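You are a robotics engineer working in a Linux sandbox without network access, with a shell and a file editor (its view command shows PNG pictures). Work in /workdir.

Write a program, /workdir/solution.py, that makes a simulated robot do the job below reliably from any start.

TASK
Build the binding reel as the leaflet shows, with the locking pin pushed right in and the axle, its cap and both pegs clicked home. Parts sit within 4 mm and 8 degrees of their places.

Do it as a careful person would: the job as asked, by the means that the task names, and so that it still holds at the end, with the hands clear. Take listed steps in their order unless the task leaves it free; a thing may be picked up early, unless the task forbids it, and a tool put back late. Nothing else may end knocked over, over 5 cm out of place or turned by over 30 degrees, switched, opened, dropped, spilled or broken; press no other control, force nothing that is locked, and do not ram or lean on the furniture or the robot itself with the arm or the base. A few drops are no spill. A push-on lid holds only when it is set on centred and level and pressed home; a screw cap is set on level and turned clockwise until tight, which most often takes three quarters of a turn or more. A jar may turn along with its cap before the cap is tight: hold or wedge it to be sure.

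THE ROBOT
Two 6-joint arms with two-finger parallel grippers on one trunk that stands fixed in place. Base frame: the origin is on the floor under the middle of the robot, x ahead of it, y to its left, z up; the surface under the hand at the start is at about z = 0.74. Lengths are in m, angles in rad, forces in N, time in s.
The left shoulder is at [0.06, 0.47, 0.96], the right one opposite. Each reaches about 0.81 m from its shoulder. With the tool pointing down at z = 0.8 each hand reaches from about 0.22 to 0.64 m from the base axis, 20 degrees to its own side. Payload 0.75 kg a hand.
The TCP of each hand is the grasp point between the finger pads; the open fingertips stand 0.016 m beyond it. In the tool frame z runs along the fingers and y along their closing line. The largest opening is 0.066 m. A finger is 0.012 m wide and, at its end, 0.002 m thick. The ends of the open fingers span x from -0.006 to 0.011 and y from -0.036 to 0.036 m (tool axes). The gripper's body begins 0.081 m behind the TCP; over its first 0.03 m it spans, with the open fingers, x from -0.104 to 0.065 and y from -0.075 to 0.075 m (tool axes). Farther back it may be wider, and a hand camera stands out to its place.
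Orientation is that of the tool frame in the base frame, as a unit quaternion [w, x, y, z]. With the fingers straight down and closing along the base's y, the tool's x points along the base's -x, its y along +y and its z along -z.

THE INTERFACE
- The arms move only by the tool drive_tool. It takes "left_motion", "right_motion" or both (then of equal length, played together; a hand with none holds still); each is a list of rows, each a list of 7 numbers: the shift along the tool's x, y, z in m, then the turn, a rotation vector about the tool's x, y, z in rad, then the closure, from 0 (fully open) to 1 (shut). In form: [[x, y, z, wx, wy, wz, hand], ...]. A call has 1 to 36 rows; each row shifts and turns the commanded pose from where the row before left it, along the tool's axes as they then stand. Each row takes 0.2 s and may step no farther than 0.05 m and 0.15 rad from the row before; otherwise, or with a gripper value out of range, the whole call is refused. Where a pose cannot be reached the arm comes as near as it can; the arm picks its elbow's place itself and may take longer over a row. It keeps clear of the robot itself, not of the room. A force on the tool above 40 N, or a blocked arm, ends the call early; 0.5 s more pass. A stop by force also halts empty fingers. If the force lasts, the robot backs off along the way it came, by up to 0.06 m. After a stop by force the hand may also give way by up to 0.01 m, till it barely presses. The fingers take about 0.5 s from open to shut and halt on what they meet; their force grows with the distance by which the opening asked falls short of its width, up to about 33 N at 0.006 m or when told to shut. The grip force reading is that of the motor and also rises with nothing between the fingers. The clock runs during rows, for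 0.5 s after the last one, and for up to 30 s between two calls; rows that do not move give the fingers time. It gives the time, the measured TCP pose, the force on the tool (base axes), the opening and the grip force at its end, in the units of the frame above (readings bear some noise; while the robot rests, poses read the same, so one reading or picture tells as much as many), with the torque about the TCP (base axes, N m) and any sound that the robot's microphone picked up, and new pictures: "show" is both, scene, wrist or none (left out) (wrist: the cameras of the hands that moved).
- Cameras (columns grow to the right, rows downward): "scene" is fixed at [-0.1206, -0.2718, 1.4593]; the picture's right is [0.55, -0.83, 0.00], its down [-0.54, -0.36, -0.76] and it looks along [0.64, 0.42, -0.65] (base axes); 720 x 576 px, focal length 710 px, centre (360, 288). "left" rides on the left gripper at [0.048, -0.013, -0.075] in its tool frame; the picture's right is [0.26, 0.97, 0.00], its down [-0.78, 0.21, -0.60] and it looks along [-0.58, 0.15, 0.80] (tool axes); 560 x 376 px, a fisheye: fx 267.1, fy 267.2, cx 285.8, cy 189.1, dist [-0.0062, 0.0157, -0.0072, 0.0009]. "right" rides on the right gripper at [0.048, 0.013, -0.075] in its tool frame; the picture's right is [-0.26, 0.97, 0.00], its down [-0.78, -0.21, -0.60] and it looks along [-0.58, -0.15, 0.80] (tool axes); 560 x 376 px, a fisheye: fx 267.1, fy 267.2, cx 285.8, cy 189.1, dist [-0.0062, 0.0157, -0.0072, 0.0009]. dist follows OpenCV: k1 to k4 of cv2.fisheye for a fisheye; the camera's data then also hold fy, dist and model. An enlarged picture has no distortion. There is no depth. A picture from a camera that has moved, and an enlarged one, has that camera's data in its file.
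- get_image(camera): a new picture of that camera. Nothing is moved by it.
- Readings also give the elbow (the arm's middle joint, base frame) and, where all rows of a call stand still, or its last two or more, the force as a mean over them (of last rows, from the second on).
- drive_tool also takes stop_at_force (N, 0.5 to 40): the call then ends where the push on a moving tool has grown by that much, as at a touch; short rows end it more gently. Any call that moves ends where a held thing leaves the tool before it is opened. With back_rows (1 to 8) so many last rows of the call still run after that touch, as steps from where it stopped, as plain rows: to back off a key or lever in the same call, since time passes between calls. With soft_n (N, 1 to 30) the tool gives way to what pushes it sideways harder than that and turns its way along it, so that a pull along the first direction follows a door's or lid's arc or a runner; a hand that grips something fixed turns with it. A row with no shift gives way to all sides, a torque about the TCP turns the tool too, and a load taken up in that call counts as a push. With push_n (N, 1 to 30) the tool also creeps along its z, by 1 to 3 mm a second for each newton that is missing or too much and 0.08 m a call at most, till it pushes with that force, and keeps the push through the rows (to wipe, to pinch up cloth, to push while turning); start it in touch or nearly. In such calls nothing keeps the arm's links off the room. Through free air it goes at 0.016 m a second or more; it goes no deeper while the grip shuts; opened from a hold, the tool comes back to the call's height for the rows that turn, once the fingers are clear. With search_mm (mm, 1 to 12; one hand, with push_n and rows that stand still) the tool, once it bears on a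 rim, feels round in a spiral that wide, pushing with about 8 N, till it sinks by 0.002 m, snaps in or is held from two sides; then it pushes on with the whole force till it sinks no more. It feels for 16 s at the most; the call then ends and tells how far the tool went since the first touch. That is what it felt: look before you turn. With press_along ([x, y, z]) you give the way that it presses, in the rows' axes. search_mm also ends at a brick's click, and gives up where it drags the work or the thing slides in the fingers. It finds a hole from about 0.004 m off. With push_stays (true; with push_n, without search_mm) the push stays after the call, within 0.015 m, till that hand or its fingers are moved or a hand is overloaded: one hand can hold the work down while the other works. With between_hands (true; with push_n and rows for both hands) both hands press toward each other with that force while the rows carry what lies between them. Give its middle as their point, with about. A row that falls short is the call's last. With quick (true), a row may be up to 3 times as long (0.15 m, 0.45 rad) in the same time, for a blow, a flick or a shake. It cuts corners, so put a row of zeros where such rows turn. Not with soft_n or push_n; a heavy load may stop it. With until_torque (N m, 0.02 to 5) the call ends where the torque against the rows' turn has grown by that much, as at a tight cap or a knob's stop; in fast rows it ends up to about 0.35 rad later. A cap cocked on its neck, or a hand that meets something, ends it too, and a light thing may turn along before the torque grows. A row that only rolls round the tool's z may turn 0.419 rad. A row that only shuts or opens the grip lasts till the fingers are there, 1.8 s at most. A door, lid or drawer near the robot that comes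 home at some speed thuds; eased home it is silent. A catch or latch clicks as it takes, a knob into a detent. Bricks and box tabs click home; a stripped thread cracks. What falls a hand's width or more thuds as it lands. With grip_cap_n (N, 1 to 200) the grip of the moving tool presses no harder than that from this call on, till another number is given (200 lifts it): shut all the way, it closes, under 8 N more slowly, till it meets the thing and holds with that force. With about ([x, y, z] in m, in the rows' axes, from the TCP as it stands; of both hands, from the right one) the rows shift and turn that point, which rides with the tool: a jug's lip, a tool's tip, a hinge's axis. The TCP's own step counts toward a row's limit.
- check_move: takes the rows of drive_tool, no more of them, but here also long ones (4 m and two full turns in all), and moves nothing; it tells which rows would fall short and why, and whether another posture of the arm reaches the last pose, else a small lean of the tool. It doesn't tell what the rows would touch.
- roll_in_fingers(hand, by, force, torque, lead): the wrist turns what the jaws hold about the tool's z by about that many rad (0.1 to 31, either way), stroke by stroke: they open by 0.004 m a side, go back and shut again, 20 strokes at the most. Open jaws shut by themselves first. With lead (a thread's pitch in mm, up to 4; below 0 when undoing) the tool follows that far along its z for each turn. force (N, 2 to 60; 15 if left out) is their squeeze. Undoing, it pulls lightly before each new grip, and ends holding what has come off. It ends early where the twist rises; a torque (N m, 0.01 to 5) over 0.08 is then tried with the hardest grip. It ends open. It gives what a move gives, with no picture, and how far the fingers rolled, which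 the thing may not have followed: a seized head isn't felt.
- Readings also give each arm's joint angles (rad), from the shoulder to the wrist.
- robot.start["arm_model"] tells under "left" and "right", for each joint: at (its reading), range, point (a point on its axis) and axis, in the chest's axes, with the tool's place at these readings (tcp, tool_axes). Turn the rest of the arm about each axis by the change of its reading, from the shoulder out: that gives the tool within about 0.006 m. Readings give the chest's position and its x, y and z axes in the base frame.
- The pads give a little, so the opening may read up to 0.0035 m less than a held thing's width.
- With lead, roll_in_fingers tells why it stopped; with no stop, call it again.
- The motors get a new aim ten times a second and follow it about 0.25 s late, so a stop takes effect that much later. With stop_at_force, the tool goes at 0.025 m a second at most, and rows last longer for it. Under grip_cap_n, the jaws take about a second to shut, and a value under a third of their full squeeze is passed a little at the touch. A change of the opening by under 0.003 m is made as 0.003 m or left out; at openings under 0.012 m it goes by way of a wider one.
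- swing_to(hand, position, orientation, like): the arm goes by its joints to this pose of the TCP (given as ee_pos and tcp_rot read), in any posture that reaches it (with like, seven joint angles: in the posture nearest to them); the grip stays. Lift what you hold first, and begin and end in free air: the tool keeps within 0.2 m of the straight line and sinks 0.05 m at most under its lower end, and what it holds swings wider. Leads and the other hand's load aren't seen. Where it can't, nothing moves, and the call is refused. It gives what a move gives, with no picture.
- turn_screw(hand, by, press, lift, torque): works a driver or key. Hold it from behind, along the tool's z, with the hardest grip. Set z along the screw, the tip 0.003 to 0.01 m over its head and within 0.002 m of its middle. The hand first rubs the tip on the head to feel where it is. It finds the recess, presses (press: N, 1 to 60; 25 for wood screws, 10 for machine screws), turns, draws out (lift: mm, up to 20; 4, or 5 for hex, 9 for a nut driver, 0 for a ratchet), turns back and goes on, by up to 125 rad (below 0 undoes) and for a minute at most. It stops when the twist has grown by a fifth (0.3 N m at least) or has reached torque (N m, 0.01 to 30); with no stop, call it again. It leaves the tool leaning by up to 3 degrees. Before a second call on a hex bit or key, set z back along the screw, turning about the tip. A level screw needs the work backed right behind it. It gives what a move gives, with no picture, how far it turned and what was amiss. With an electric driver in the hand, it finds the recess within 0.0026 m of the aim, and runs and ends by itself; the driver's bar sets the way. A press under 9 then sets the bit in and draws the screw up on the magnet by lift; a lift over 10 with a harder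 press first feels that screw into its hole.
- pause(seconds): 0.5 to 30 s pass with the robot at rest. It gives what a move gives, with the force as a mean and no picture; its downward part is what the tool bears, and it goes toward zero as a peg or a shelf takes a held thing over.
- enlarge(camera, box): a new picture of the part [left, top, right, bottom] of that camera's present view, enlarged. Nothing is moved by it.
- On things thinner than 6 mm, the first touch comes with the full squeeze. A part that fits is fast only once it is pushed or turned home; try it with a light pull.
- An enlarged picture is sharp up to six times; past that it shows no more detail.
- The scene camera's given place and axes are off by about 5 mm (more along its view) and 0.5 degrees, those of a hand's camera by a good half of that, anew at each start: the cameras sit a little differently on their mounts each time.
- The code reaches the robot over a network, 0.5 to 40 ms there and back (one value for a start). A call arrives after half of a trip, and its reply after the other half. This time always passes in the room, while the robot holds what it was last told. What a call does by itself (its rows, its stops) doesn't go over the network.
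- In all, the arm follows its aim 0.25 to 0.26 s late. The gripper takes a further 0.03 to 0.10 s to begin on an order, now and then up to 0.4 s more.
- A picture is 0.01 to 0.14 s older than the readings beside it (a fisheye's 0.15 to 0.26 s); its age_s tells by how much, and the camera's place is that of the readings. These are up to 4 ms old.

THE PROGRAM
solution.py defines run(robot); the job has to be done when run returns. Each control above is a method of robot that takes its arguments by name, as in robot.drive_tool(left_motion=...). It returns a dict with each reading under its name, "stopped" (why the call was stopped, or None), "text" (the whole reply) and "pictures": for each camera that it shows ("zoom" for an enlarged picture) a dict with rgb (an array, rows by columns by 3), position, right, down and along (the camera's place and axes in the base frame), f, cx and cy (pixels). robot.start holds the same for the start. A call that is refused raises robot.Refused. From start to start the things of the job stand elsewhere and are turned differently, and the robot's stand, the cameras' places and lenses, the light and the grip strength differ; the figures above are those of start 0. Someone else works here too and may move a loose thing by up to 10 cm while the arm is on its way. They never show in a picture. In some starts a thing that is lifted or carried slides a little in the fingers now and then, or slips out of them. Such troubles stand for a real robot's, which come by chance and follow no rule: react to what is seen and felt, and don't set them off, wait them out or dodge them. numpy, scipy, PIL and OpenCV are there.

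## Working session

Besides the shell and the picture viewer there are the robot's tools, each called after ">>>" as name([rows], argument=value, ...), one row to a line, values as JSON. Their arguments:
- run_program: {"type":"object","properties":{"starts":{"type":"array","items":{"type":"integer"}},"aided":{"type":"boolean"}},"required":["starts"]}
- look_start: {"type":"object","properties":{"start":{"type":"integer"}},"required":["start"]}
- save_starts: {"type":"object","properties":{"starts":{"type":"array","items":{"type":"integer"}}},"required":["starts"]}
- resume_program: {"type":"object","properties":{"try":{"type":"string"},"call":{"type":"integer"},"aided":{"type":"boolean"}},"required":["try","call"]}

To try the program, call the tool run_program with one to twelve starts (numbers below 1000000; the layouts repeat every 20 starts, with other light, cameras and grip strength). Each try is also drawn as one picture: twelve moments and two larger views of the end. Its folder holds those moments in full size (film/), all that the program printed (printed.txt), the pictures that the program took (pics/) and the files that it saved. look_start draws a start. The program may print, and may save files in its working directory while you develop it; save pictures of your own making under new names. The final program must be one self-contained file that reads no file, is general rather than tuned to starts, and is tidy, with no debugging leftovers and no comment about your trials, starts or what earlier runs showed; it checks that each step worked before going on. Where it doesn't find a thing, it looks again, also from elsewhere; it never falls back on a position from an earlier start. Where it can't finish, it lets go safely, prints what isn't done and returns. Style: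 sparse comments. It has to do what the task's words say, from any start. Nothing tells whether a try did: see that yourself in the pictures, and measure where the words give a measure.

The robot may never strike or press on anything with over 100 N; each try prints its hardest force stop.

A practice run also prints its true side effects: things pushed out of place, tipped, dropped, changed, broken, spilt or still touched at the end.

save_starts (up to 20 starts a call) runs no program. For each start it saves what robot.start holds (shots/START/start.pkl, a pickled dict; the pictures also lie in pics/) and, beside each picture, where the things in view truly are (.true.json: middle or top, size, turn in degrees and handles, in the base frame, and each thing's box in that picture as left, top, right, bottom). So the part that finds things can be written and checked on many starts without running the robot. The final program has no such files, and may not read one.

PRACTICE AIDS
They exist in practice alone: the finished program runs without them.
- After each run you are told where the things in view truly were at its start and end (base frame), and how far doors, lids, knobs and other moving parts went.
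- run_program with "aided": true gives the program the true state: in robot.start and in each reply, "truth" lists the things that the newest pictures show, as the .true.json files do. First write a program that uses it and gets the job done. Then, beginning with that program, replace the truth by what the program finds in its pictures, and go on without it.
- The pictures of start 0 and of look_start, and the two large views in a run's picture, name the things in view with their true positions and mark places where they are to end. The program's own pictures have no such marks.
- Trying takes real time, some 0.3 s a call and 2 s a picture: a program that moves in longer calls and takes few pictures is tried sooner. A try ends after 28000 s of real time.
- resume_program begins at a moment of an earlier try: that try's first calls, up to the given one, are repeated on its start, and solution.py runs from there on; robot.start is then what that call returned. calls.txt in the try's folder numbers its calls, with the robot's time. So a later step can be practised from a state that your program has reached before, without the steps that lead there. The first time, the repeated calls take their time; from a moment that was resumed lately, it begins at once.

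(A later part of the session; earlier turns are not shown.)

```bash
cd /workdir && cat src/plan.py src/slide.py src/job.py
```

```text
ROBOT = "left", "right", "left arm", "right arm"


class Room:
    """How freely one hand, with what it holds, can be placed among the other things."""

    def __init__(self, world, hand, gap=None, skip=(), load=None):
        self.world, self.hand = world, hand
        bodies = world.bodies()
        held = [name for name in bodies if world.parent.get(name) == hand]
        gap = world.gap[hand] if gap is None else gap
        self.points = np.vstack([hand_shape(2 * round(gap * 500)).skin] + ([] if load is None else [load])
                                + [at(world.local[name], SHAPES[name].skin) for name in held if name not in skip])
        self.things = [(shape, inv(T), at(T, shape.middle)) for name, (shape, T) in bodies.items()
                       if name not in (hand, hand + " arm", *held, *skip)]
        trays = [world.pose(name)[0, 3] for name in ("red tray", "green tray") if name in world.local]
        self.leaflet = np.mean(trays or [0.39]) + 0.195

    def clearance(self, q, far=0.03):
        T, joints, _ = chain(self.hand, q + self.world.offsets[self.hand])
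        points = at(T @ self.world.local[self.hand], self.points)
        forearm = np.linspace(joints[2], joints[3], 8)
        behind = np.maximum(self.leaflet + 0.4 * (points[:, 2] - TABLE) - points[:, 0], points[:, 2] - 1.02)
        least = min(far, points[:, 2].min() - TABLE, np.maximum(behind, np.abs(points[:, 1] - 0.2) - 0.3).min())
        for shape, back, middle in self.things:
            near = points[((points - middle) ** 2).sum(1) < (shape.radius + least) ** 2]
            if len(near) and least > 0:
                least = min(least, shape.clearance(at(back, near), least).min())
            if np.linalg.norm(forearm - middle, axis=1).min() < shape.radius + 0.08:
                least = min(least, shape.clearance(at(back, forearm), 0.08).min() - 0.045)
        return least

    def ease(self, T):
        """From 0 at the arm's limits to 1 well within them; None out of reach."""
        q = self.world.joints_for(self.hand, T, 0.004)
        if q is None:
            return None, -1.0
        true = q + self.world.offsets[self.hand]
        stretch = UPPER + FORE - np.linalg.norm(chain(self.hand, true)[1][3] - shoulder(self.hand))
        return q, min(stretch / 0.06, (true - LOW).min() / 0.5, (HIGH - true).min() / 0.5, 1.0)

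    def rate(self, poses, wanted=0.012):
        """How good a run of poses is: above 0 if all are within reach and touch nothing."""
        joints, ease = zip(*map(self.ease, poses))
        if min(ease) < 0:
            return -1.0
        free = min(self.clearance(q, wanted) for q in joints) / wanted
        return np.sqrt(min(ease) * free) if free > 0 else free / 10

    def route(self, goal):
        """Joint angles that lead to the goal, in an arc over what stands in the way."""
        start, t = self.world.q[self.hand], np.linspace(0, 1, 17)[:, None]
        ends = self.clearance(start), self.clearance(goal)
        wanted = np.minimum(np.minimum(ends[0] * 0.7 + t * 0.1, ends[1] * 0.7 + (1 - t) * 0.1), 0.025)[:, 0]
        best = -np.inf, None
        for lift, early in ((0, 1), (0.15, 1), (0.3, 1), (0.3, 0.4), (0.5, 0.4), (0.7, 0.4), (0.7, 0)):
            s = t if early == 1 else np.clip((t - 0.5) * (1.6 - early) + 0.5, 0, 1)
            path = start + s * (goal - start)
            path[:, 1] -= lift * np.sin(np.pi * t[:, 0]) ** 0.8
            spare = min(self.clearance(q) - need for q, need in zip(path[1:-1], wanted[1:-1]))
            if spare >= 0:
                return list(path[1:])
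            best = max(best, (spare, path), key=lambda pair: pair[0])
        return None


def grasps(point, straight, toward, closing, tilts, depth):
    """Tool poses that pinch `point` that deep behind the fingertips, at each tilt and either way round."""
    return [aim(point, np.cos(t) * straight + np.sin(t) * toward, k * closing) @ pose(Z * depth - TIP)
            for t in np.radians(tilts) for k in (1, -1)]


ANY_SPIN = np.radians(np.arange(-180, 180, 10))
# In the part's frame: how it is taken, its width there, and by what angles it may be turned about its z.
Hold = namedtuple("Hold", "grasps width spins")
HOLDS = {
    "post": Hold(grasps((0, 0, 0.07), -Z, Y, X, (15, 25, 35), 0.01), 0.024, [0]),
    "pin": Hold(grasps((0, 0, 0.056), X, -Z, Y, (30, 38), 0.004), 0.008, ANY_SPIN),
    "axle": Hold(grasps((0, 0, 0.064), X, -Z, Y, (0, 15, 30), 0.008), 0.01, ANY_SPIN),
    "spacer": Hold(grasps((0, 0, 0), X, -Z, Y, (0, 20, 40), 0.003), 0.026, ANY_SPIN),
    "plain disc": Hold(grasps((-0.033, 0, 0), X, Y, Z, (0,), 0), 0.008, ANY_SPIN),
    "roll": Hold(grasps((-0.02, 0, 0), X, Y, Z, (0,), 0), 0.032, ANY_SPIN),
    "crank disc": Hold(grasps((-0.041, 0, 0), X, Y, Z, (0,), 0), 0.008, ANY_SPIN),
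    "cap": Hold(grasps((0, 0, 0.01), X, -Z, Y, (0, 20, 40), 0.003), 0.027, ANY_SPIN),
    "first peg": Hold(grasps((0, 0, 0.033), -Z, X, Y, (25, 40), 0.006), 0.014, ANY_SPIN),
    "second peg": Hold(grasps((0, 0, 0.033), -Z, X, Y, (25, 40), 0.006), 0.014, ANY_SPIN),
    "bar": Hold(grasps((-0.028, 0, 0.007), -Z, X, Y, (25, 33, 40), 0.003), 0.022, [0, np.pi]),
}
OWNER = {"red tray": "left", "green tray": "right"}
SHORT = {"pin": 0.022, "roll": 0.026}


def best(options):
    """The (score, choice) pair with the highest score."""
    return max(options, key=lambda pair: pair[0])


def plan_place(world, hand, name, grasp):
    """The best turn of a part about its axis for putting it in with this grasp: (score, place on the base)."""
    hold, part = HOLDS[name], PARTS[name]
    room = Room(world, hand, hold.width + 0.008, skip=(name, *ROBOT))
    places = [part.place @ spun(spin) for spin in hold.spins]
    return best((room.rate([world.pose("base") @ place @ along(d) @ grasp
                            for d in (SHORT.get(name, 0), part.stroke + 0.02)], 0.02), place) for place in places)


def plan_pick(world, name):
    """The hand and grasp that suit both taking a part and putting it in: (score, (hand, grasp))."""
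    hold, options = HOLDS[name], []
    for hand in SIDE:
        room = Room(world, hand, hold.width + 0.016, skip=(name, *ROBOT))
        for grasp in hold.grasps:
            poses = [(world.pose(name) @ spun(spin) @ grasp, spun(spin) @ grasp) for spin in hold.spins]
            score, chosen = best((room.rate([T, T @ along(-0.04), raised(T, 0.05)], 0.008) * (2 - T[2, 2]) / 3, G)
                                 for T, G in poses)
            if score > 0:
                score *= max(plan_place(world, hand, name, grasp)[0], 0.01)
            options.append((score * (1.3 if hand == OWNER[PARTS[name].tray] else 1), (hand, chosen)))
    return best(options)


def plan_view(world, hand, target, distance, shapes, want=None, keep=0.025):
    """Joint angles from which a hand's camera best sees these things near the target point, or None.

    `want` rates the line of sight.
    """
    room, bodies, mount, options = Room(world, hand), world.bodies(), world.local[hand + " camera"], []
    gaze = rot(Y * 0.2)
    for rise in np.radians([12, 25, 40, 55, 70, 88]):
        for turn in np.linspace(0, 2 * np.pi, int(20 * np.cos(rise)) + 1, endpoint=False):
            sight = rot(Z * turn) @ rot(Y * rise) @ X
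            for far in (distance, 1.3 * distance, 1.7 * distance):
                poses = [aim(target - far * sight, sight, np.cross(Z, sight)) @ spun(roll) @ pose(R=gaze)
                         @ pose(-mount[:3, 3]) for roll in np.arange(-3, 3) * np.pi / 3]
                score, q = best((ease - 0.05 * np.abs(q - world.q[hand]).sum(), q) if ease > 0 else (-9, q)
                                for q, ease in map(room.ease, poses))
                if score > -9:
                    options.append(((want(sight) if want else 1) * distance / far * np.clip(score + 0.8, 0.1, 1), q))
    chosen = 0, None
    for score, q in sorted(options, key=lambda pair: -pair[0]):
        if score <= chosen[0]:
            break
        if room.clearance(q, keep + 0.001) > keep:
            eye = (world.tool(hand, q) @ mount)[:3, 3]
            shown = min(share_in_sight(bodies, name, eye, target, (hand, hand + " arm")) for name in shapes)
            chosen = best([chosen, (score * shown, q)])
    return chosen[1]


def share_in_sight(bodies, name, eye, target, skip):
    """How much of a thing's edges near the target the other things leave in sight."""
    shape, T = bodies[name]
    points = at(T, shape.edges(at(inv(T), eye), 0.004)[0])
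    points = points[np.argsort(np.linalg.norm(points - target, axis=1))[:120]]
    depth, free = np.linalg.norm(points - eye, axis=1), np.ones(len(points), bool)
    for other, (shape, T) in bodies.items():
        if other != name and other not in skip:
            free &= shape.first_hit(at(inv(T), eye), unit(points - eye) @ T[:3, :3])[0] > depth - 0.002
    return free.mean()


# On the table's plane, points and directions are complex numbers.
BASE_HALF, TRAY_HALF = 0.13 + 0.085j, 0.15 + 0.125j
BASE_DRAG, BASE_RADIUS = 9.0, 0.125
Shove = namedtuple("Shove", "point force length")
SHOVES = Shove(*map(np.array, zip(*[
    (k * point, k * inward * np.exp(1j * skew), length)
    for point, inward in [(x + 0.085j, -1j) for x in (-0.108, -0.06, -0.02, 0.02, 0.06, 0.108)]
    + [(0.13 + y * 1j, -1) for y in (-0.062, -0.02, 0.02, 0.062)]
    for k in (1, -1) for skew in (-0.2, 0, 0.2) for length in (0.012, 0.025, 0.042, 0.06)])))


def planar(T):
    return T[0, 3] + 1j * T[1, 3], yaw_of(T)


def spatial(c, z=0.0):
    return np.stack(np.broadcast_arrays(np.real(c), np.imag(c), z), -1)


def shoved(place, yaw, shove, part=1.0):
    """Where the base gets to when it is pushed at a point of its edge."""
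    turn = (np.conj(shove.point) * shove.force).imag / BASE_RADIUS ** 2 * shove.length * part
    return place + shove.force * shove.length * part * np.exp(1j * (yaw + turn / 2)), yaw + turn


def base_clearance(world, place, yaw):
    """How far the base there keeps from the trays, the leaflet and the table's front edge."""
    def corners(c, a, half):
        return [c + k * np.exp(1j * a) * h for k in (1, -1) for h in (half, np.conj(half))]

    def outside(points, c, a, half):
        local = [(p - c) * np.exp(-1j * a) for p in points]
        return [np.maximum(abs(p.real) - half.real, abs(p.imag) - half.imag) for p in local]

    trays, own = [planar(world.pose(name)) for name in OWNER], corners(place, yaw, BASE_HALF)
    gaps = [0.215 - abs((p - (trays[0][0] + trays[1][0]) / 2).real) for p in own]
    for tray in trays:
        gaps += outside(own, *tray, TRAY_HALF) + outside(corners(*tray, TRAY_HALF), place, yaw, BASE_HALF)
    return np.min(gaps, 0)


def station_rating(rooms, B):
    """How easily the hands reach their work with the base at pose B."""
    return min(max(rooms[OWNER[PARTS[name].tray]].ease(B @ PARTS[name].place @ spun(spin) @ grasp)[1]
                   for spin in spins for grasp in HOLDS[name].grasps[-2:])
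               for name, spins in (("post", [0]), ("roll", [-1.2, 1.2]), ("cap", [-1.2, -0.9, 0.9, 1.2])))


def base_station(world):
    """Where the base has to stand for both hands to reach their work, with the axle toward the robot."""
    rooms, options = {hand: Room(world, hand) for hand in SIDE}, []
    middle = np.mean([world.pose(name)[0, 3] for name in OWNER])
    for x in middle + np.arange(-0.06, 0.001, 0.015):
        for yaw in np.radians([160, 167, 174, 181]):
            for y in np.arange(0.07, 0.28, 0.01):
                free, B = base_clearance(world, x + 1j * y, yaw), flat(x, y, TABLE, yaw)
                if free > 0.02:
                    options.append((min(station_rating(rooms, B), 0.9) + min(free, 0.035) * 5 + 0.2 * yaw, B))
    return best(options)[1]


def within_reach(point, force):
    """Roughly, whether either hand can push there in that direction."""
    wrists = [point - 0.216 * force * lean for lean in (0.3, 0.3 + 0.5j, 0.3 - 0.5j, 0.5j, -0.5j)]
    return np.min([abs(w - complex(*shoulder(hand)[:2])) for w in wrists for hand in SIDE], 0) < 0.57


def first_shove(world, goal, allowed, depth=9, beam=250):
    """The number of the shove that begins the best way to the goal, by a beam search."""
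    place, yaw = map(np.atleast_1d, planar(world.pose("base")))
    target, heading = planar(goal)
    heading, first = yaw[0] + wrap(heading - yaw[0]), None
    least = min(0.014, base_clearance(world, place, yaw)[0] - 0.002)
    for _ in range(depth):
        ends = [shoved(place[:, None], yaw[:, None], SHOVES, part) for part in (0, 0.5, 1)]
        fine = np.all([within_reach(p + SHOVES.point * np.exp(1j * a), SHOVES.force * np.exp(1j * a))
                       for p, a in ends[::2]] + [base_clearance(world, *end) > least for end in ends[1:]], 0)
        if first is None:
            fine &= allowed
        if not fine.any():
            break
        row, column = np.nonzero(fine)
        place, yaw = ends[2][0][fine], ends[2][1][fine]
        first = column if first is None else first[row]
        left = np.hypot(abs(place - target) / 0.015, (yaw - heading) / 0.07)
        order = np.argsort(left)
        cells = np.round([place.real / 0.008, place.imag / 0.008, yaw / 0.04]).T[order[:20 * beam]]
        order = order[np.sort(np.unique(cells, axis=0, return_index=True)[1])[:beam]]
        place, yaw, first = place[order], yaw[order], first[order]
        if left[order[0]] < 0.8:
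            break
    return None if first is None else first[0]


def shove_poses(world, shove):
    """The hand and its poses for a shove, from beside the base's edge to the end: (score, (hand, poses))."""
    place, yaw = planar(world.pose("base"))
    track = [p + np.exp(1j * a) * shove.point for p, a in (shoved(place, yaw, shove, t) for t in np.linspace(0, 1, 5))]
    ahead = spatial(shove.force * np.exp(1j * shoved(place, yaw, shove, 0.5)[1]))
    side, options = np.cross(Z, ahead), []
    for hand in SIDE:
        room = Room(world, hand, 0, skip=("base", *ROBOT))
        for lean in (0.4, 0.2, 0.0):
            for sway in (-0.7, -0.35, 0, 0.35, 0.7):
                for k in (1, -1):
                    back = ahead * (0.005 + 0.004 * (0.4 - lean) / 0.4)
                    poses = [aim(spatial(p, TABLE + 0.011) - back, lean * ahead + sway * side - Z, k * side) @ pose(-TIP)
                             for p in track]
                    begin = pose(-0.012 * spatial(shove.force * np.exp(1j * yaw))) @ poses[0]
                    score = room.rate([begin, raised(begin, 0.05), poses[2], poses[4]], 0.005)
                    options.append((score * (1 + lean - 0.3 * abs(sway)), (hand, [begin, *poses])))
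    return best(options)


def plan_shove(world, goal):
    allowed = np.ones(len(SHOVES.point), bool)
    while (i := first_shove(world, goal, allowed)) is not None:
        shove = Shove(*(column[i] for column in SHOVES))
        score, (hand, poses) = shove_poses(world, shove)
        if score > 0.2:
            return shove, hand, poses
        allowed &= (SHOVES.point != shove.point) | (SHOVES.length < shove.length)
    raise Trouble("the base can't be pushed into reach")


ON_TABLE = doubt((8, 8, 0.3), (0.1, 0.1, 3))


def level(T):
    return flat(T[0, 3], T[1, 3], TABLE, yaw_of(T))


def distance(A, B):
    return np.linalg.norm(apart(A, B) * (1, 1, 1, 0.12, 0.12, 0.12))


class Job:
    def __init__(self, robot):
        self.robot, self.world = robot, World(robot.start)
        self.eyes = Eyes(robot, self.world)
        self.arms = {hand: Arm(robot, self.world, hand) for hand in SIDE}
        self.placed = {}

    def rest_joints(self, hand):
        return self.world.joints_for(hand, aim((0.3, 0.47 * SIDE[hand] - 0.05, 1.04), -Z, Y))

    def travel(self, hand, q):
        """Move through free air; if there is no direct way, the other arm makes room and this one goes by its rest."""
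        other = OTHER[hand]
        for mover, goal in ((None, None), (other, self.rest_joints(other)), (hand, self.rest_joints(hand))):
            path = mover and Room(self.world, mover).route(goal)
            if path:
                self.arms[mover].follow(path)
            path = Room(self.world, hand).route(q)
            if path:
                return self.arms[hand].follow(path)
        raise Trouble(f"no free way for the {hand} arm")

    def go(self, hand, T):
        self.travel(hand, self.arms[hand].joints(T))

    def park(self, hand):
        self.travel(hand, self.rest_joints(hand))

    def spot(self, name):
        return at(self.world.pose(name), SHAPES[name].middle), SHAPES[name].radius * 1.1 + 0.008

    def inspect(self, hand, name, distance, also=(), spots=()):
        q = plan_view(self.world, hand, self.spot(name)[0], distance, [name], lambda sight: -sight[2])
        if q is not None:
            self.travel(hand, q)
        return self.eyes.look(hand, [name, *also], spots)

    def slide_base(self):
        """Push the base round with the fingertips, to where both hands can work on it."""
        world = self.world
        for _ in range(24):
            goal, B = base_station(world), world.pose("base")
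            rooms = {hand: Room(world, hand) for hand in SIDE}
            print("base off", apart(B, goal)[[0, 1, 5]] * MM[[0, 1, 5]], round(station_rating(rooms, B), 2), round(station_rating(rooms, goal), 2))
            if (distance(B, goal) < 0.035 and abs(wrap(yaw_of(B) - 3.02)) < 0.25
                    and station_rating(rooms, B) > min(station_rating(rooms, goal) - 0.12, 0.7)):
                return
            shove, hand, poses = plan_shove(world, goal)
            self.shove(self.arms[hand], shove, poses)
        raise Trouble("the base won't go where both hands reach it")

    def shove(self, arm, shove, poses):
        world, B = self.world, self.world.pose("base")
        arm.grip(0)
        self.go(arm.hand, raised(poses[0], 0.05))
        world.loosen("base", doubt((1, 1, 0), (0, 0, 0.5)))
        if not self.eyes.look(arm.hand, ["base"]):
            return self.search("base")
        poses = [level(world.pose("base")) @ inv(level(B)) @ T for T in poses]
        place, yaw = planar(world.pose("base"))
        arm.line(poses[0])
        arm.line(poses[1], 0.3)
        drag = BASE_DRAG / np.hypot(1, (np.conj(shove.point) * shove.force).imag / BASE_RADIUS)
        aims = []
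        for T, t in zip(poses[1:], np.linspace(0, 1, 5)):
            force = spatial(drag * shove.force * np.exp(1j * shoved(place, yaw, shove, t)[1]), -1.5)
            q = arm.joints(T)
            aims.append(q + SAG + SLACK * np.clip((arm.joints(poses[-1]) - arm.q) / 0.01, -1, 1) + arm.give(force, TIP))
        arm.drive(aims, pace=0.3)
        print("  shove", arm.hand, np.round(shove, 3), poses[0][:3, 2], "end", apart(arm.pose @ pose(TIP), poses[-1] @ pose(TIP))[:3] * 1000, self.robot.last[arm.hand + "_contact_force"])
        arm.line(pose(-0.01 * unit(force)) @ arm.pose)
        arm.line(raised(arm.pose, 0.06))
        place, yaw = shoved(place, yaw, shove)
        world.put("base", None, flat(place.real, place.imag, TABLE, yaw), doubt((7, 7, 0.3), (0.1, 0.1, 4)))
        if "base" not in self.eyes.look(arm.hand, ["base", *OWNER]):
            self.search("base")
        print("  miss", step_of(flat(place.real, place.imag, TABLE, yaw), world.pose("base"))[[0, 1, 5]] * MM[[0, 1, 5]], "of", np.degrees(wrap(yaw - yaw_of(B))).round())

    def fetch(self, name):
        world, hold = self.world, HOLDS[name]
        score, (hand, grasp) = plan_pick(world, name)
        print("fetch", name, hand, round(score, 2), (world.pose(name) @ grasp)[:3, 2])
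        arm = self.arms[hand]
        arm.grip(hold.width + 0.022)
        self.go(hand, world.pose(name) @ grasp @ along(-0.06))
        self.eyes.look(hand, [PARTS[name].tray, name], [self.spot(name)])
        arm.line(world.pose(name) @ grasp @ along(-0.03))
        self.eyes.look(hand, [name], [self.spot(name)])
        T = world.pose(name) @ grasp
        arm.line(T @ along(-0.004), 0.3)
        print("  trim", arm.trim(T, TIP, 0.001, tries=6) * 1000)
        arm.grip(0)
        print("  gap", arm.gap, "off", step_of(T, arm.pose) * MM)
        world.attach(name, hand)
        tips = grasp @ pose(TIP)
        world.loosen(name, carried(doubt((1.5, 3, 1.5), (4, 3, 4)), tips))
        centred = np.linalg.inv(carried(doubt((50, 0.4, 50), (1.5, 50, 1.5)), tips))
        world.observe(hand, name, Fit(inv(grasp), centred, np.zeros(6), 1, 0))
        arm.line(raised(arm.pose, 0.05), 0.3)
        self.eyes.look(hand, [name], [self.spot(name)])
        print("  in hand", step_of(inv(grasp), world.local[name]) * MM)
        return hand

    def offer(self, hand, name):
        """Bring a held part right in front of its hole, under the eyes of both hands."""
        world, arm, part, other = self.world, self.arms[hand], PARTS[name], OTHER[hand]
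        score, place = plan_place(world, hand, name, inv(world.local[name]))

        def tool_at(d):
            return self.seat(name, place) @ along(d) @ inv(world.local[name])

        self.go(hand, tool_at(part.stroke + 0.035))
        world.loosen(name, carried(doubt(0.7, 1.5), inv(world.local[name]) @ pose(TIP)))
        mouth = at(self.seat(name, place), Z * (part.stroke + SHAPES[name].corners[:, 2].min()))
        spots = [(mouth, max(0.035, np.abs(SHAPES[name].corners[:, :2]).max() * 1.25))]
        names = ["base", *([part.host] if part.host != "base" else []), name]
        self.eyes.look(hand, names, spots)
        arm.line(tool_at(part.stroke + 0.008))
        axis, first = self.seat(name, place)[:3, 2], unit(mouth - world.pose(hand + " camera")[:3, 3])
        blind = first - axis * (first @ axis)
        q = plan_view(world, other, mouth, 0.17, [name, part.host],
                      lambda sight: 0.1 + np.linalg.norm(np.cross(sight, unit(blind))) ** 2)
        if q is not None:
            self.travel(other, q)
        for _ in range(2):
            for camera in (other, hand):
                self.eyes.look(camera, names, spots)
            print("  off", step_of(self.seat(name, place), world.pose(name)) * MM, "sd", np.sqrt(np.diag(world.between(part.host, name)[1])) * MM)
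            lead = at(world.local[name], Z * SHAPES[name].corners[:, 2].min())
            print("  trim", arm.trim(tool_at(part.stroke + 0.003), lead, 0.0006, axis) * 1000)
        return place

    def seat(self, name, place):
        host = PARTS[name].host
        return self.world.pose(host) @ (place if host == "base" else inv(self.placed[host]) @ place)
```

```bash
cd /workdir && cat exp/dev.py exp/f2.py exp/f3.py tmp/lib.py tmp/v.py tmp/layouts.py tmp/p1.py; ls tmp shots runs
```

```text
import pickle, time, os
np.set_printoptions(suppress=True, precision=2, linewidth=200)
say, TRACE = print, open("trace.txt", "w", buffering=1)
def print(*a, **k): say(*a, **k, file=TRACE)
MM = np.array([1e3] * 3 + [57.3] * 3)
TRUE = {"reel base": "base", "reel post": "post", "locking pin": "pin", "binding roll": "roll", "guide bar": "bar",
        "reel axle": "axle", "axle cap": "cap", "guide peg": "peg", "green parts tray": "green tray", "red parts tray": "red tray"}


class Spy:
    """Development wrapper: counts calls and keeps replies."""
    def __init__(self, robot, n=0):
        self.r, self.n, self.start, self.Refused, self.truth, self.log = robot, n, robot.start, robot.Refused, {}, []
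        self.note(robot.start)

    def note(self, reply):
        for t in reply.get("truth") or []:
            self.truth[TRUE.get(t["name"], t["name"])] = dict(t, n=self.n)
        if "t" in reply:
            self.last = reply

    def __getattr__(self, name):
        if name.startswith("__"): raise AttributeError(name)
        def call(**kw):
            self.n += 1
            reply = getattr(self.r, name)(**kw)
            self.note(reply)
            self.log.append((self.n, name, kw, {k: v for k, v in reply.items() if k != "pictures"}))
            odd = [l for l in reply["text"].split("\n") if not l.startswith(("t:", "left_", "right_", "chest", "left joints", "right joints", "stops so far"))] if "t" in reply else []
            if odd: print("   #%d" % self.n, name, odd, reply["stopped"] or "")
            return reply
        return call

    def __getstate__(self):
        return {}


def true_flat(spy, name):
    t = spy.truth[name]
    yaw = np.radians(t["yaw"])
    if "tray" in name: yaw = wrap(2 * (yaw + np.pi / 2)) / 2
    return flat(t["centre"][0], t["centre"][1], TABLE, yaw)


def overlay(pic, items, others=()):
    im = np.ascontiguousarray(np.clip(pic.rgb, 0, 255).astype(np.uint8)[..., ::-1])
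    for k, (shape, M) in enumerate(items):
        e = visible_edges(pic, shape, M, [o for j, o in enumerate(items) if j != k] + list(others), 4.0)
        if len(e["p"]):
            o, s = edge_peaks(pic, e, 3, 1)
            for p, oo, ss in zip(e["px"], o[:, 0], s[:, 0]):
                x, y = np.round(p).astype(int)
                im[y:y + 2, x:x + 2] = (0, 255, 0) if abs(oo) < 1.5 and ss > .15 else (255, 0, 255)
    return im


_match, _look, _shoot = Eyes.match, Eyes.look, Eyes.shoot
def match(self, camera, pics, name, *a, **k):
    M = self.world.between(camera + " camera", name)[0]
    f = _match(self, camera, pics, name, *a, **k)
    d = step_of(M, f.pose) * MM if f else 0
    self.notes.append(f"{name} {f.share:.2f}/{f.support:.0f} {np.linalg.norm(d[:3]):.1f}mm {np.linalg.norm(d[3:]):.1f}d" if f else name + " -")
    return f
def shoot(self, camera, *a, **k):
    self.notes = []
    self.pics = _shoot(self, camera, *a, **k)
    os.makedirs("looks", exist_ok=True)
    pickle.dump((camera, self.world.__dict__, [dict(p.__dict__, rgb=p.rgb.astype(np.float16), tone=None) for p in self.pics]), open("looks/%04d.pkl" % self.robot.n, "wb"))
    return self.pics
def look(self, camera, *a, **k):
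    seen = _look(self, camera, *a, **k)
    print(f" #{self.robot.n} {camera[0]}:", "; ".join(self.notes))
    pickle.dump(self.world.__dict__, open("looks/%04d.after" % self.robot.n, "wb"))
    return seen
Eyes.match, Eyes.look, Eyes.shoot = match, look, shoot


def checkpoint(job, tag):
    plain = lambda o: {k: v for k, v in o.__dict__.items() if k not in ("robot", "world", "eyes", "arms", "pics", "lens")}
    pickle.dump((job.robot.n, job.world.__dict__, plain(job), plain(job.eyes), {k: v.__dict__ for k, v in job.eyes.lens.items()},
                 {h: plain(a) for h, a in job.arms.items()}), open(f"ck_{tag}.pkl", "wb"))
    print(f"== {tag} call {job.robot.n} t {job.robot.last['t']}")


def restore(robot, path):
    n, w, j, e, lens, arms = pickle.load(open("/workdir/runs/" + path, "rb"))
    spy = Spy(robot, n)
    def make(cls, d, **k):
        o = cls.__new__(cls); o.__dict__.update(d, **k); return o
    world = make(World, w)
    return make(Job, j, robot=spy, world=world, eyes=make(Eyes, e, robot=spy, world=world, lens={k: make(Picture, v) for k, v in lens.items()}),
                arms={h: make(Arm, d, robot=spy, world=world) for h, d in arms.items()})


def cheat(job):
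    w, spy = job.world, job.robot
    spy.get_image(camera="scene")
    rng = np.random.default_rng(1)
    if "red tray" not in spy.truth:
        t = spy.truth["post"]; yaw = np.radians(t["yaw"] + 96)
        spy.truth["red tray"] = dict(centre=np.array(t["centre"]) - rot(Z * yaw) @ [.085, .07, 0], yaw=t["yaw"] + 6)
    for n in ("base", "red tray", "green tray"):
        w.put(n, None, true_flat(spy, n) @ flat(*rng.normal(size=2) * .004, 0, rng.normal() * .02), ON_TABLE)
    for n, p in PARTS.items():
        T = p.cradle if p.cradle is not None else inv(true_flat(spy, p.tray)) @ true_flat(spy, "bar") @ along(.008)
        w.put(n, p.tray, T, carried(doubt((1.5, 1.5, .5), (1, 1, 4)), pose(R=T[:3, :3].T)))


def _search(self, name):
    print("SEARCH", name)
    self.park("left"); self.robot.get_image(camera="scene"); self.robot.get_image(camera="left")
    self.world.put(name, None, true_flat(self.robot, name), ON_TABLE)
if not hasattr(Job, "search"): Job.search = _search


def tell(job, name):
    spy = job.robot
    spy.get_image(camera="scene")
    t = spy.truth["peg" if "peg" in name else name]
    print("  truth", name, spy.n - t["n"], (np.array(t["centre"]) - at(job.world.pose(name), SHAPES[name].middle)) * 1000, t["yaw"], t["tilt"], "base", apart(true_flat(spy, "base"), job.world.pose("base"))[[0, 1, 5]] * MM[[0, 1, 5]])


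def run(robot):
    job = Job(Spy(robot)); cheat(job)
    for h in SIDE: job.eyes.calibrate(h)
    job.inspect("left", "red tray", 0.33, ["base"])
    job.inspect("right", "green tray", 0.33, ["base"])
    job.park("right")
    job.inspect("left", "base", 0.3, ["red tray", "green tray"])
    checkpoint(job, "seen")
    job.slide_base()
    checkpoint(job, "towed")
    job.robot.get_image(camera="scene")
    print("true base off", apart(true_flat(job.robot, "base"), job.world.pose("base")) * MM)


def run(robot):
    job = Job(Spy(robot)); cheat(job)
    for h in SIDE: job.eyes.calibrate(h)
    job.inspect("left", "red tray", 0.33, ["base"])
    job.inspect("right", "green tray", 0.33, ["base"])
    job.park("right")
    job.inspect("left", "base", 0.3, ["red tray", "green tray"])
    job.slide_base()
    checkpoint(job, "towed")
    name = "post"; w = job.world
    h = job.fetch(name); arm = job.arms[h]
    checkpoint(job, "fetched")
    place = job.offer(h, name); job.place = place
    checkpoint(job, "offered")
    tell(job, name)
    off = lambda: step_of(job.seat(name, place), w.pose(name)) * MM
    r = arm.drive(rest=3, push_n=10, search_mm=3, press_along=[*map(float, -w.local[name][:3, 2])])
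    print(off(), r[h + "_contact_force"], r["t"])
    r = arm.drive(rest=3); print(off(), r[h + "_contact_force"], r["t"])
    for c in SIDE: job.eyes.look(c, ["base", name], [job.spot(name)])
    print(off())
    tell(job, name)
import os,json,glob,pickle,sys,time
for f in os.environ.get('MODS','kin shapes colours vision parts world arm eyes find plan slide job').split():
    if os.path.exists(f'/workdir/src/{f}.py'): exec(compile(open(f'/workdir/src/{f}.py').read(),f,'exec'))
sys.path.insert(0,'/workdir/tmp')
from mont import mont
np.set_printoptions(suppress=True,linewidth=200,precision=2)
def loadpic(png):
    d=json.load(open(png[:-4]+'.json')); d['rgb']=cv2.imread(png)[...,::-1]; return Picture(d)
def draw(pic,items,scale=1,others=(),im=None):
    if im is None: im=cv2.resize(np.clip(pic.rgb,0,255).astype(np.uint8)[...,::-1],None,fx=scale,fy=scale,interpolation=cv2.INTER_CUBIC)
    for k,(shape,M) in enumerate(items):
        e=visible_edges(pic,shape,M,[o for j,o in enumerate(items) if j!=k]+list(others),4.0)
        if not len(e['p']): continue
        o,s=edge_peaks(pic,e,3,1)
        for p,oo,ss in zip(e['px'],o[:,0],s[:,0]):
            q=np.round((p+0.5)*scale-0.5).astype(int)
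            im[max(q[1],0):q[1]+1+(scale>1),max(q[0],0):q[0]+1+(scale>1)]=(0,255,0) if abs(oo)<1 and ss>.15 else (255,0,255)
    return im
def hitz(pic,px,z,C=None):
    C=pic.pose if C is None else C
    r=pic.rays(px)@C[:3,:3].T
    return C[:3,3]+r*((z-C[2,3])/r[...,2:])
# usage: v.py run size look[:pic] ...   overlays of the estimates after each look -> tmp/a.png
exec(open('/workdir/tmp/lib.py').read())
def mk(cls,d): o=cls.__new__(cls); o.__dict__.update(d); return o
def load_look(run,n,after=True):
    d=glob.glob(f'/workdir/runs/{run}*')[0]+'/looks/%04d'%n
    cam,w,pics=pickle.load(open(d+'.pkl','rb'))
    if after and os.path.exists(d+'.after'): w=pickle.load(open(d+'.after','rb'))
    out=[]
    for p in pics:
        p=mk(Picture,p); p.rgb=p.rgb.astype(np.float32); p.tone=np.log(p.rgb+25); out.append(p)
    return cam,mk(World,w),out
def shown(cam,W,pic,raw=False,hands=False):
    if raw: return np.clip(pic.rgb,0,255).astype(np.uint8)[...,::-1].copy()
    V=inv(W.pose(cam+' camera')); B={n:(s,V@T) for n,(s,T) in W.bodies().items()}
    return draw(pic,[v for n,v in B.items() if 'arm' not in n and (hands or n not in SIDE)],others=[v for n,v in B.items() if 'arm' in n or (n in SIDE and not hands)])
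if __name__=='__main__':
    run,size=sys.argv[1],int(sys.argv[2]); ims=[]
    for a in sys.argv[3:]:
        raw='r' in a; hands='h' in a; before='b' in a; a=a.strip('rhb'); n,_,i=a.partition(':')
        cam,W,pics=load_look(run,int(n),not before)
        for k in ([int(i)] if i else range(len(pics))):
            k=min(k,len(pics)-1); im=shown(cam,W,pics[k],raw,hands)
            if not raw and size<500:
                r=shown(cam,W,pics[k],True); m=cv2.dilate((im!=r).any(2).astype(np.uint8),np.ones((2,2)))>0
                g=(im[...,1]==255)&(im[...,0]==0); g=cv2.dilate(g.astype(np.uint8),np.ones((2,2)))>0
                r[m]=(255,0,255); r[g]=(0,255,0); im=r
            cv2.putText(im,f'{n} {cam}',(5,25),0,.8,(255,255,0),2); ims.append(im)
    mont(ims,1400//size,'/workdir/tmp/a.png',size)
exec(open('/workdir/tmp/lib.py').read())
def truths(s):
    out={}
    for f in glob.glob(f'/workdir/shots/{s}/pics/*.true.json'):
        d=json.load(open(f)); d=d if isinstance(d,list) else d.get('things',d)
        for t in d:
            out.setdefault(t['name'],[])
            if not any(np.allclose(t['centre'],u['centre']) for u in out[t['name']]): out[t['name']].append(t)
    return out
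if __name__=='__main__':
  for s in range(20):
    t=truths(s); b=t['reel base'][0]; B=flat(*b['centre'][:2],TABLE,np.radians(b['yaw']))
    so=at(B,SOCKET); d=np.linalg.norm((so-shoulder('left'))[:2])
    def f(n): 
        return (*t[n][0]['centre'][:2],t[n][0]['yaw']) if n in t else None
    print(s,'base',f('reel base'),'d %.3f'%d,'red',f('red parts tray'),'green',f('green parts tray'),'leaf',f('binding reel leaflet'),'bar',f('guide bar'))
exec(open('/workdir/tmp/layouts.py').read().split("if __na"+"me__")[0])
def world_of(s):
    start=pickle.load(open(f'/workdir/shots/{s}/start.pkl','rb')); W=World(start); t=truths(s)
    if 'red parts tray' not in t: t['red parts tray']=[dict(centre=(np.array(t['reel post'][0]['centre'])-rot(Z*np.radians(t['reel post'][0]['yaw']+96))@[.085,.07,0]),yaw=t['reel post'][0]['yaw']+6)] if 'reel post' in t else None
    if t['red parts tray'] is None: return None
    def fl(n,tray=False):
        u=t[n][0]; yaw=np.radians(u['yaw'])
        return flat(*u['centre'][:2],TABLE,wrap(2*(yaw+np.pi/2))/2 if tray else yaw)
    c=doubt(1,1); W.put('base',None,fl('reel base'),c)
    for n in ('red','green'):
        if n+' parts tray' not in t: return None
        W.put(n+' tray',None,fl(n+' parts tray',True),c)
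    for n,p in PARTS.items():
        W.put(n,p.tray,p.cradle if p.cradle is not None else inv(W.pose(p.tray))@fl('guide bar')@along(.008) if 'guide bar' in t else flat(.026,0,.008,0),c)
    return W
def goal_of(W):
    G=W.pose('green tray'); x=G[0,3]-.035
    y=.112
    while SHAPES['green tray'].clearance(at(inv(G)@flat(x,y,TABLE,np.pi),SHAPES['base'].skin)).min()<.022: y+=.003
    return flat(x,y,TABLE,np.pi)
if __name__=='__main__':
  for s in map(int,sys.argv[1:]):
    W=world_of(s)
    if W is None: print(s,'no tray'); continue
    t=time.time(); W.local['base']=base_station(W); print(s,W.local['base'][:2,3],np.degrees(yaw_of(W.local['base'])).round(),end=' ')
    for n,p in PARTS.items():
        sc,(h,G)=plan_pick(W,n); s2,place=plan_place(W,h,n,G)
        A=W.pose(n)@G; B=W.pose('base')@place@G
        if len(sys.argv)<4: print(f'  {n:11s} {h} {sc/max(s2,.01):.2f} {s2:.2f} pick z',A[:3,2],'x',A[:3,0],'place z',B[:3,2],'x',B[:3,0],W.joints_for(h,B))
        else: print(f'{n[:3]}{h[0].upper()} {sc/max(s2,.01):.1f}/{s2:.1f}',end=' ')
        W.put(n,'base',p.place,doubt(1,1))
    print('%.0fs'%(time.time()-t))
runs:
002_start1
003_start3
004_start3
005_start3
006_start0
007_start0
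007_start12
007_start3
007_start4
007_start5
007_start9
008_start0
009_start0
009_start29
010_start0
011_start0
012_start0
012_start29
013_start29
014_start29
015_start0
015_start29
016_start0
017_start0
017_start36
018_start29
019_start29
020_start29

shots:
0
1
10
11
12
13
14
15
16
17
18
19
2
3
4
5
6
7
8
9

tmp:
009_start0.fits
009_start29.fits
V.pkl
W0.pkl
a.png
b.png
base_views.pkl
c.png
dims.py
f1.py
f2.py
f3.py
f4.py
f5.py
f6.py
f7.py
f8.py
f9.py
g1.py
g2.py
g3.py
g4.py
g5.py
g6.py
h1.py
h2.py
h3.py
layouts.py
lib.py
m0.png
m1.png
m2.png
m3.png
models.py
mont.py
o1
o2
p1.py
p2.py
plot.py
rel.py
t
v.py
```

View /workdir/start0/pics/000_scene.png

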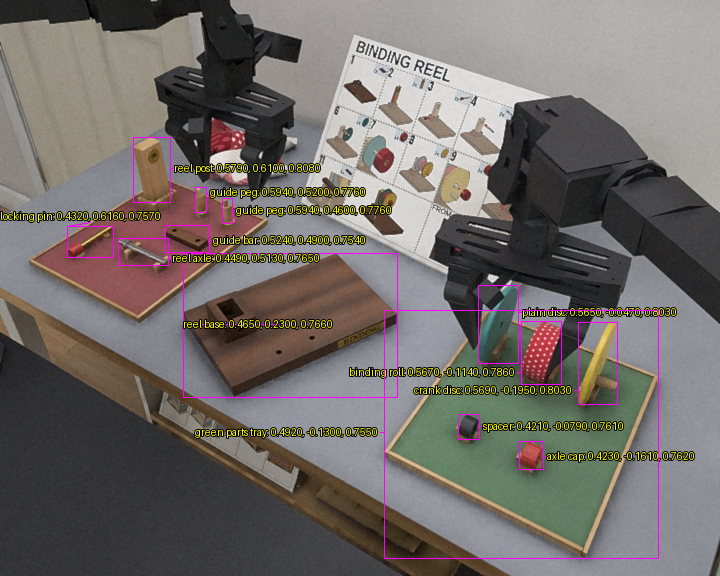

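```bash
cd /workdir && grep -n -A22 "== towed" runs/018_start29/trace.txt | cut -c1-220; ls runs/018_start29/looks | tr '\n' ' ' | cut -c1-900; rm -f tmp/a.png; python3 tmp/v.py 018 460 169:1b 169:1 173:1b 173:1 173:0h 179:1
```

```text
149:== towed call 164 t 211.7
150-fetch post left 1.29 [ 0.26  0.   -0.97]
151-   #165 drive_tool ['stops so far: 1'] 
152-   #166 drive_tool ['stops so far: 1'] 
153-   #167 pause ['stops so far: 1'] 
154- #169 l: red tray 0.61/221 2.1mm 0.4d; post 0.87/577 2.4mm 5.7d
155-   #170 drive_tool ['stops so far: 1'] 
156-   #171 pause ['stops so far: 1'] 
157- #173 l: post 0.13/78 3.3mm 0.2d
158-   #174 drive_tool ['stops so far: 1'] 
159-   #175 drive_tool ['stops so far: 1'] 
160-  trim 0.7682620837285288
161-   #176 drive_tool ['stops so far: 1'] 
162-  gap 0.0234 off [-1.66 -0.73  0.68  0.36 -0.7  -0.14]
163-   #177 drive_tool ['stops so far: 1'] 
164-   #178 pause ['stops so far: 1'] 
165- #179 l: post 0.90/369 0.8mm 0.3d
166-  in hand [-0.21 -2.81  0.99 -0.79  0.24 -0.29]
167-== fetched call 179 t 232.2
168-   #180 drive_tool ['stops so far: 1'] 
169-   #181 pause ['stops so far: 1'] 
170- #183 l: base 0.92/400 1.0mm 0.3d; post 0.88/578 0.5mm 0.2d
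171-   #184 drive_tool ['stops so far: 1'] 
0004.after 0004.pkl 0007.after 0007.pkl 0010.after 0010.pkl 0013.after 0013.pkl 0017.after 0017.pkl 0021.after 0021.pkl 0028.after 0028.pkl 0033.after 0033.pkl 0038.after 0038.pkl 0042.after 0042.pkl 0047.after 0047.pkl 0052.after 0052.pkl 0056.after 0056.pkl 0061.after 0061.pkl 0064.after 0064.pkl 0067.after 0067.pkl 0070.after 0070.pkl 0075.after 0075.pkl 0082.after 0082.pkl 0087.after 0087.pkl 0090.after 0090.pkl 0093.after 0093.pkl 0098.after 0098.pkl 0105.after 0105.pkl 0110.after 0110.pkl 0113.after 0113.pkl 0118.after 0118.pkl 0125.after 0125.pkl 0130.after 0130.pkl 0133.after 0133.pkl 0136.after 0136.pkl 0139.after 0139.pkl 0144.after 0144.pkl 0148.after 0148.pkl 0153.after 0153.pkl 0156.after 0156.pkl 0159.after 0159.pkl 0164.after 0164.pkl 0169.after 0169.pkl 0173.after 0173.pkl 0179.after 0179.pkl 0183.after 0183.pkl 0188.after 0188.pkl 0191.after 0191.pkl 0204.after 0204.pkl 
```

View /workdir/tmp/a.png

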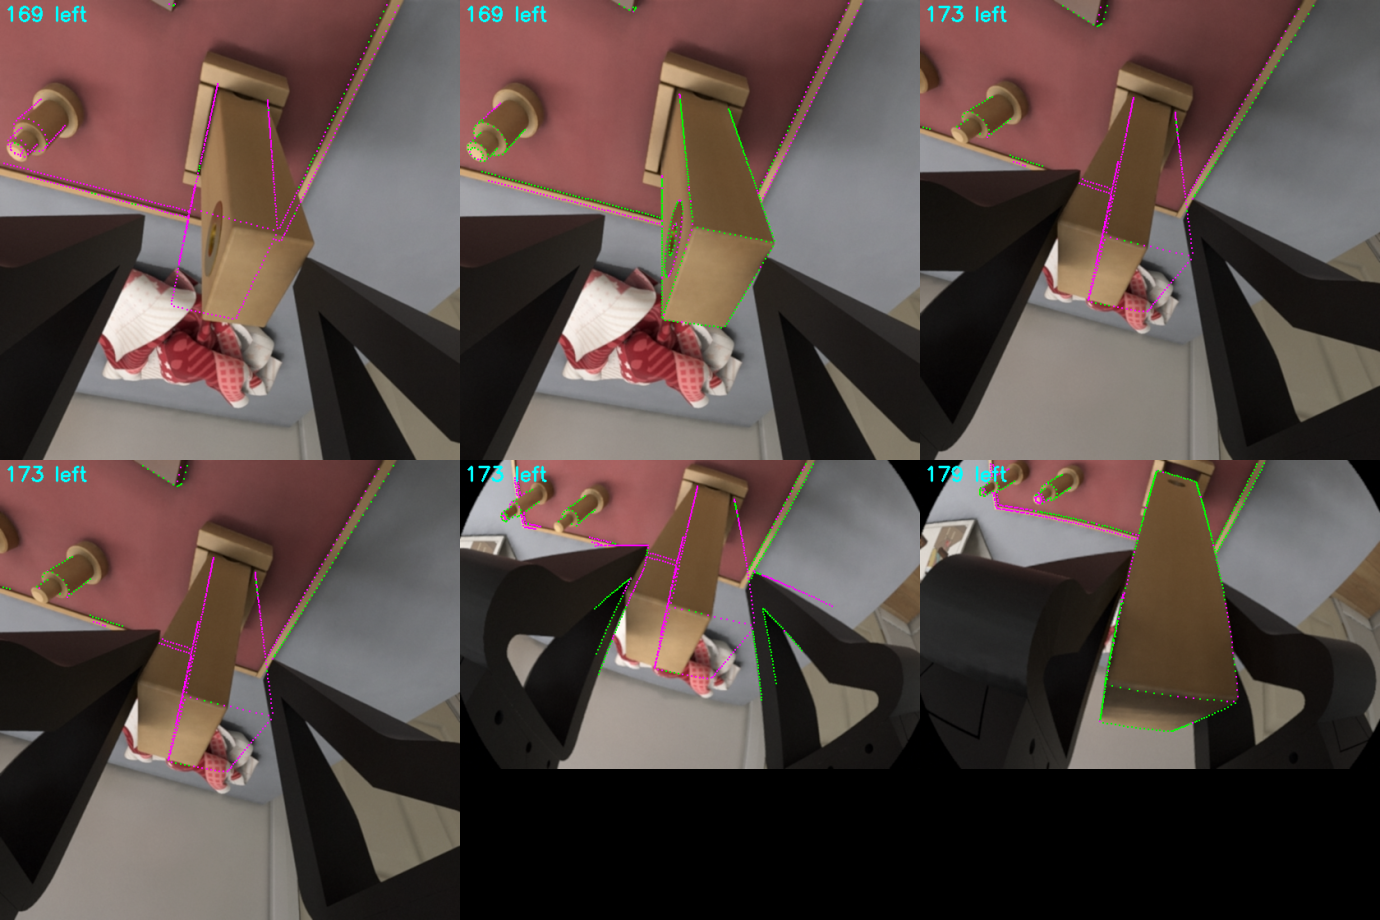

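```bash
cd /workdir && sed -n 171,230p runs/018_start29/trace.txt | grep -v "stops so far" | cut -c1-260; ls runs/018_start29/looks | tr '\n' ' ' | cut -c900-; grep -n "==" runs/020_start29/trace.txt; cat runs/019_start29/trace.txt | cut -c1-300 | head -20; rm -f tmp/a.png; python3 tmp/v.py 018 690 188:1r 191:1r
```

```text
 #188 r: base 0.82/946 7.1mm 1.6d; post 0.87/322 3.7mm 0.3d
 #191 l: base 0.89/435 1.8mm 0.1d; post 0.90/592 0.2mm 0.3d
  off [-2.83 -4.16 36.45 -0.62  0.28 -0.17] sd [0.14 0.14 0.13 0.12 0.1  0.19]
  trim 0.729616505952887
 #204 r: base 0.78/767 0.8mm 0.2d; post 0.80/302 2.8mm 0.3d
 #207 l: base 0.90/458 1.3mm 0.1d; post 0.90/596 0.2mm 0.3d
  off [-0.85 -0.41 33.69 -0.45 -0.39  0.01] sd [0.12 0.12 0.11 0.1  0.08 0.15]
  trim 0.5964447174120727
== offered call 216 t 271.1
  truth post 0 [ 2.91 -1.54 -0.71] 120.0 90 base [ 3.1   0.04 -0.51]
[-5.86 -0.1  25.89  0.15  0.19 -0.98] [-3.1, 0.3, 9.0] 288.9
[-5.94 -0.11 25.89  0.15  0.2  -0.98] [-3.0, 0.2, 8.7] 290.1
 #221 l: base 0.90/163 0.5mm 0.1d; post 0.75/299 0.6mm 0.6d
 #224 r: base 0.88/570 0.6mm 0.1d; post 0.74/326 1.9mm 0.6d
[-6.28  0.34 25.74  0.22  0.17 -0.93]
  truth post 0 [ 2.64 -0.53  4.34] 2.0 90 base [ 3.2   0.15 -0.51]
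 0207.after 0207.pkl 0221.after 0221.pkl 0224.after 0224.pkl 
6:== seen call 17 t 26.1
48:== towed call 105 t 167.9
 #4 l: left 0.76/580 10.8mm 0.3d
 #7 r: right 0.89/627 1.8mm 0.7d
 #10 l: red tray 0.92/223 16.7mm 4.8d; base -
 #13 r: green tray 0.89/208 13.5mm 3.2d; base -
 #17 l: base 0.94/257 6.6mm 1.5d; red tray 0.85/149 15.1mm 0.3d; green tray -
== seen call 17 t 25.5
tow left 33 38 [ 0.   -0.59 -0.81] [ 0.   -0.81  0.59]
 #21 l: base 0.93/278 2.8mm 1.0d
   left 33 crept [-1.2   2.56 -3.49] off [ 1.98 -6.65 -0.27] cam -0.0 0.0479 20.5 [1.2, -0.6, -0.7] 0.15
 #26 l: base 0.82/277 10.8mm 7.8d
   left 29 crept [-0.21  2.64  2.49] off [5.69 2.82 1.68] cam -8.0 0.0504 20.7 [-4.5, 0.3, -8.9] 0.46
 #29 l: base 0.89/296 4.1mm 4.1d
   left 25 crept [-1.4   4.7   4.45] off [ 1.04  3.09 -0.96] cam -12.0 0.0536 21.0 [2.7, -0.4, -3.5] 0.88
 #32 l: base 0.95/327 9.5mm 9.8d
   left 23 crept [-2.53 10.71 10.18] off [ 5.39  2.82 -0.45] cam -22.0 0.0608 20.4 [-5.1, 3.4, 4.4] 0.97
 #35 l: base 0.90/336 7.1mm 10.2d
   left 21 crept [-1.5  18.52  8.64] off [3.14 4.04 0.86] cam -32.0 0.0662 21.2 [8.4, -3.9, 3.0] 1.74
 #40 l: base 0.93/360 1.4mm 0.1d; red tray 0.97/68 2.1mm 0.1d; green tray -
base off [48.01 78.92 -0.12 -0.    0.01 52.93]
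tow left 26 26 [ 0.    0.69 -0.72] [0.   0.72 0.69]
```

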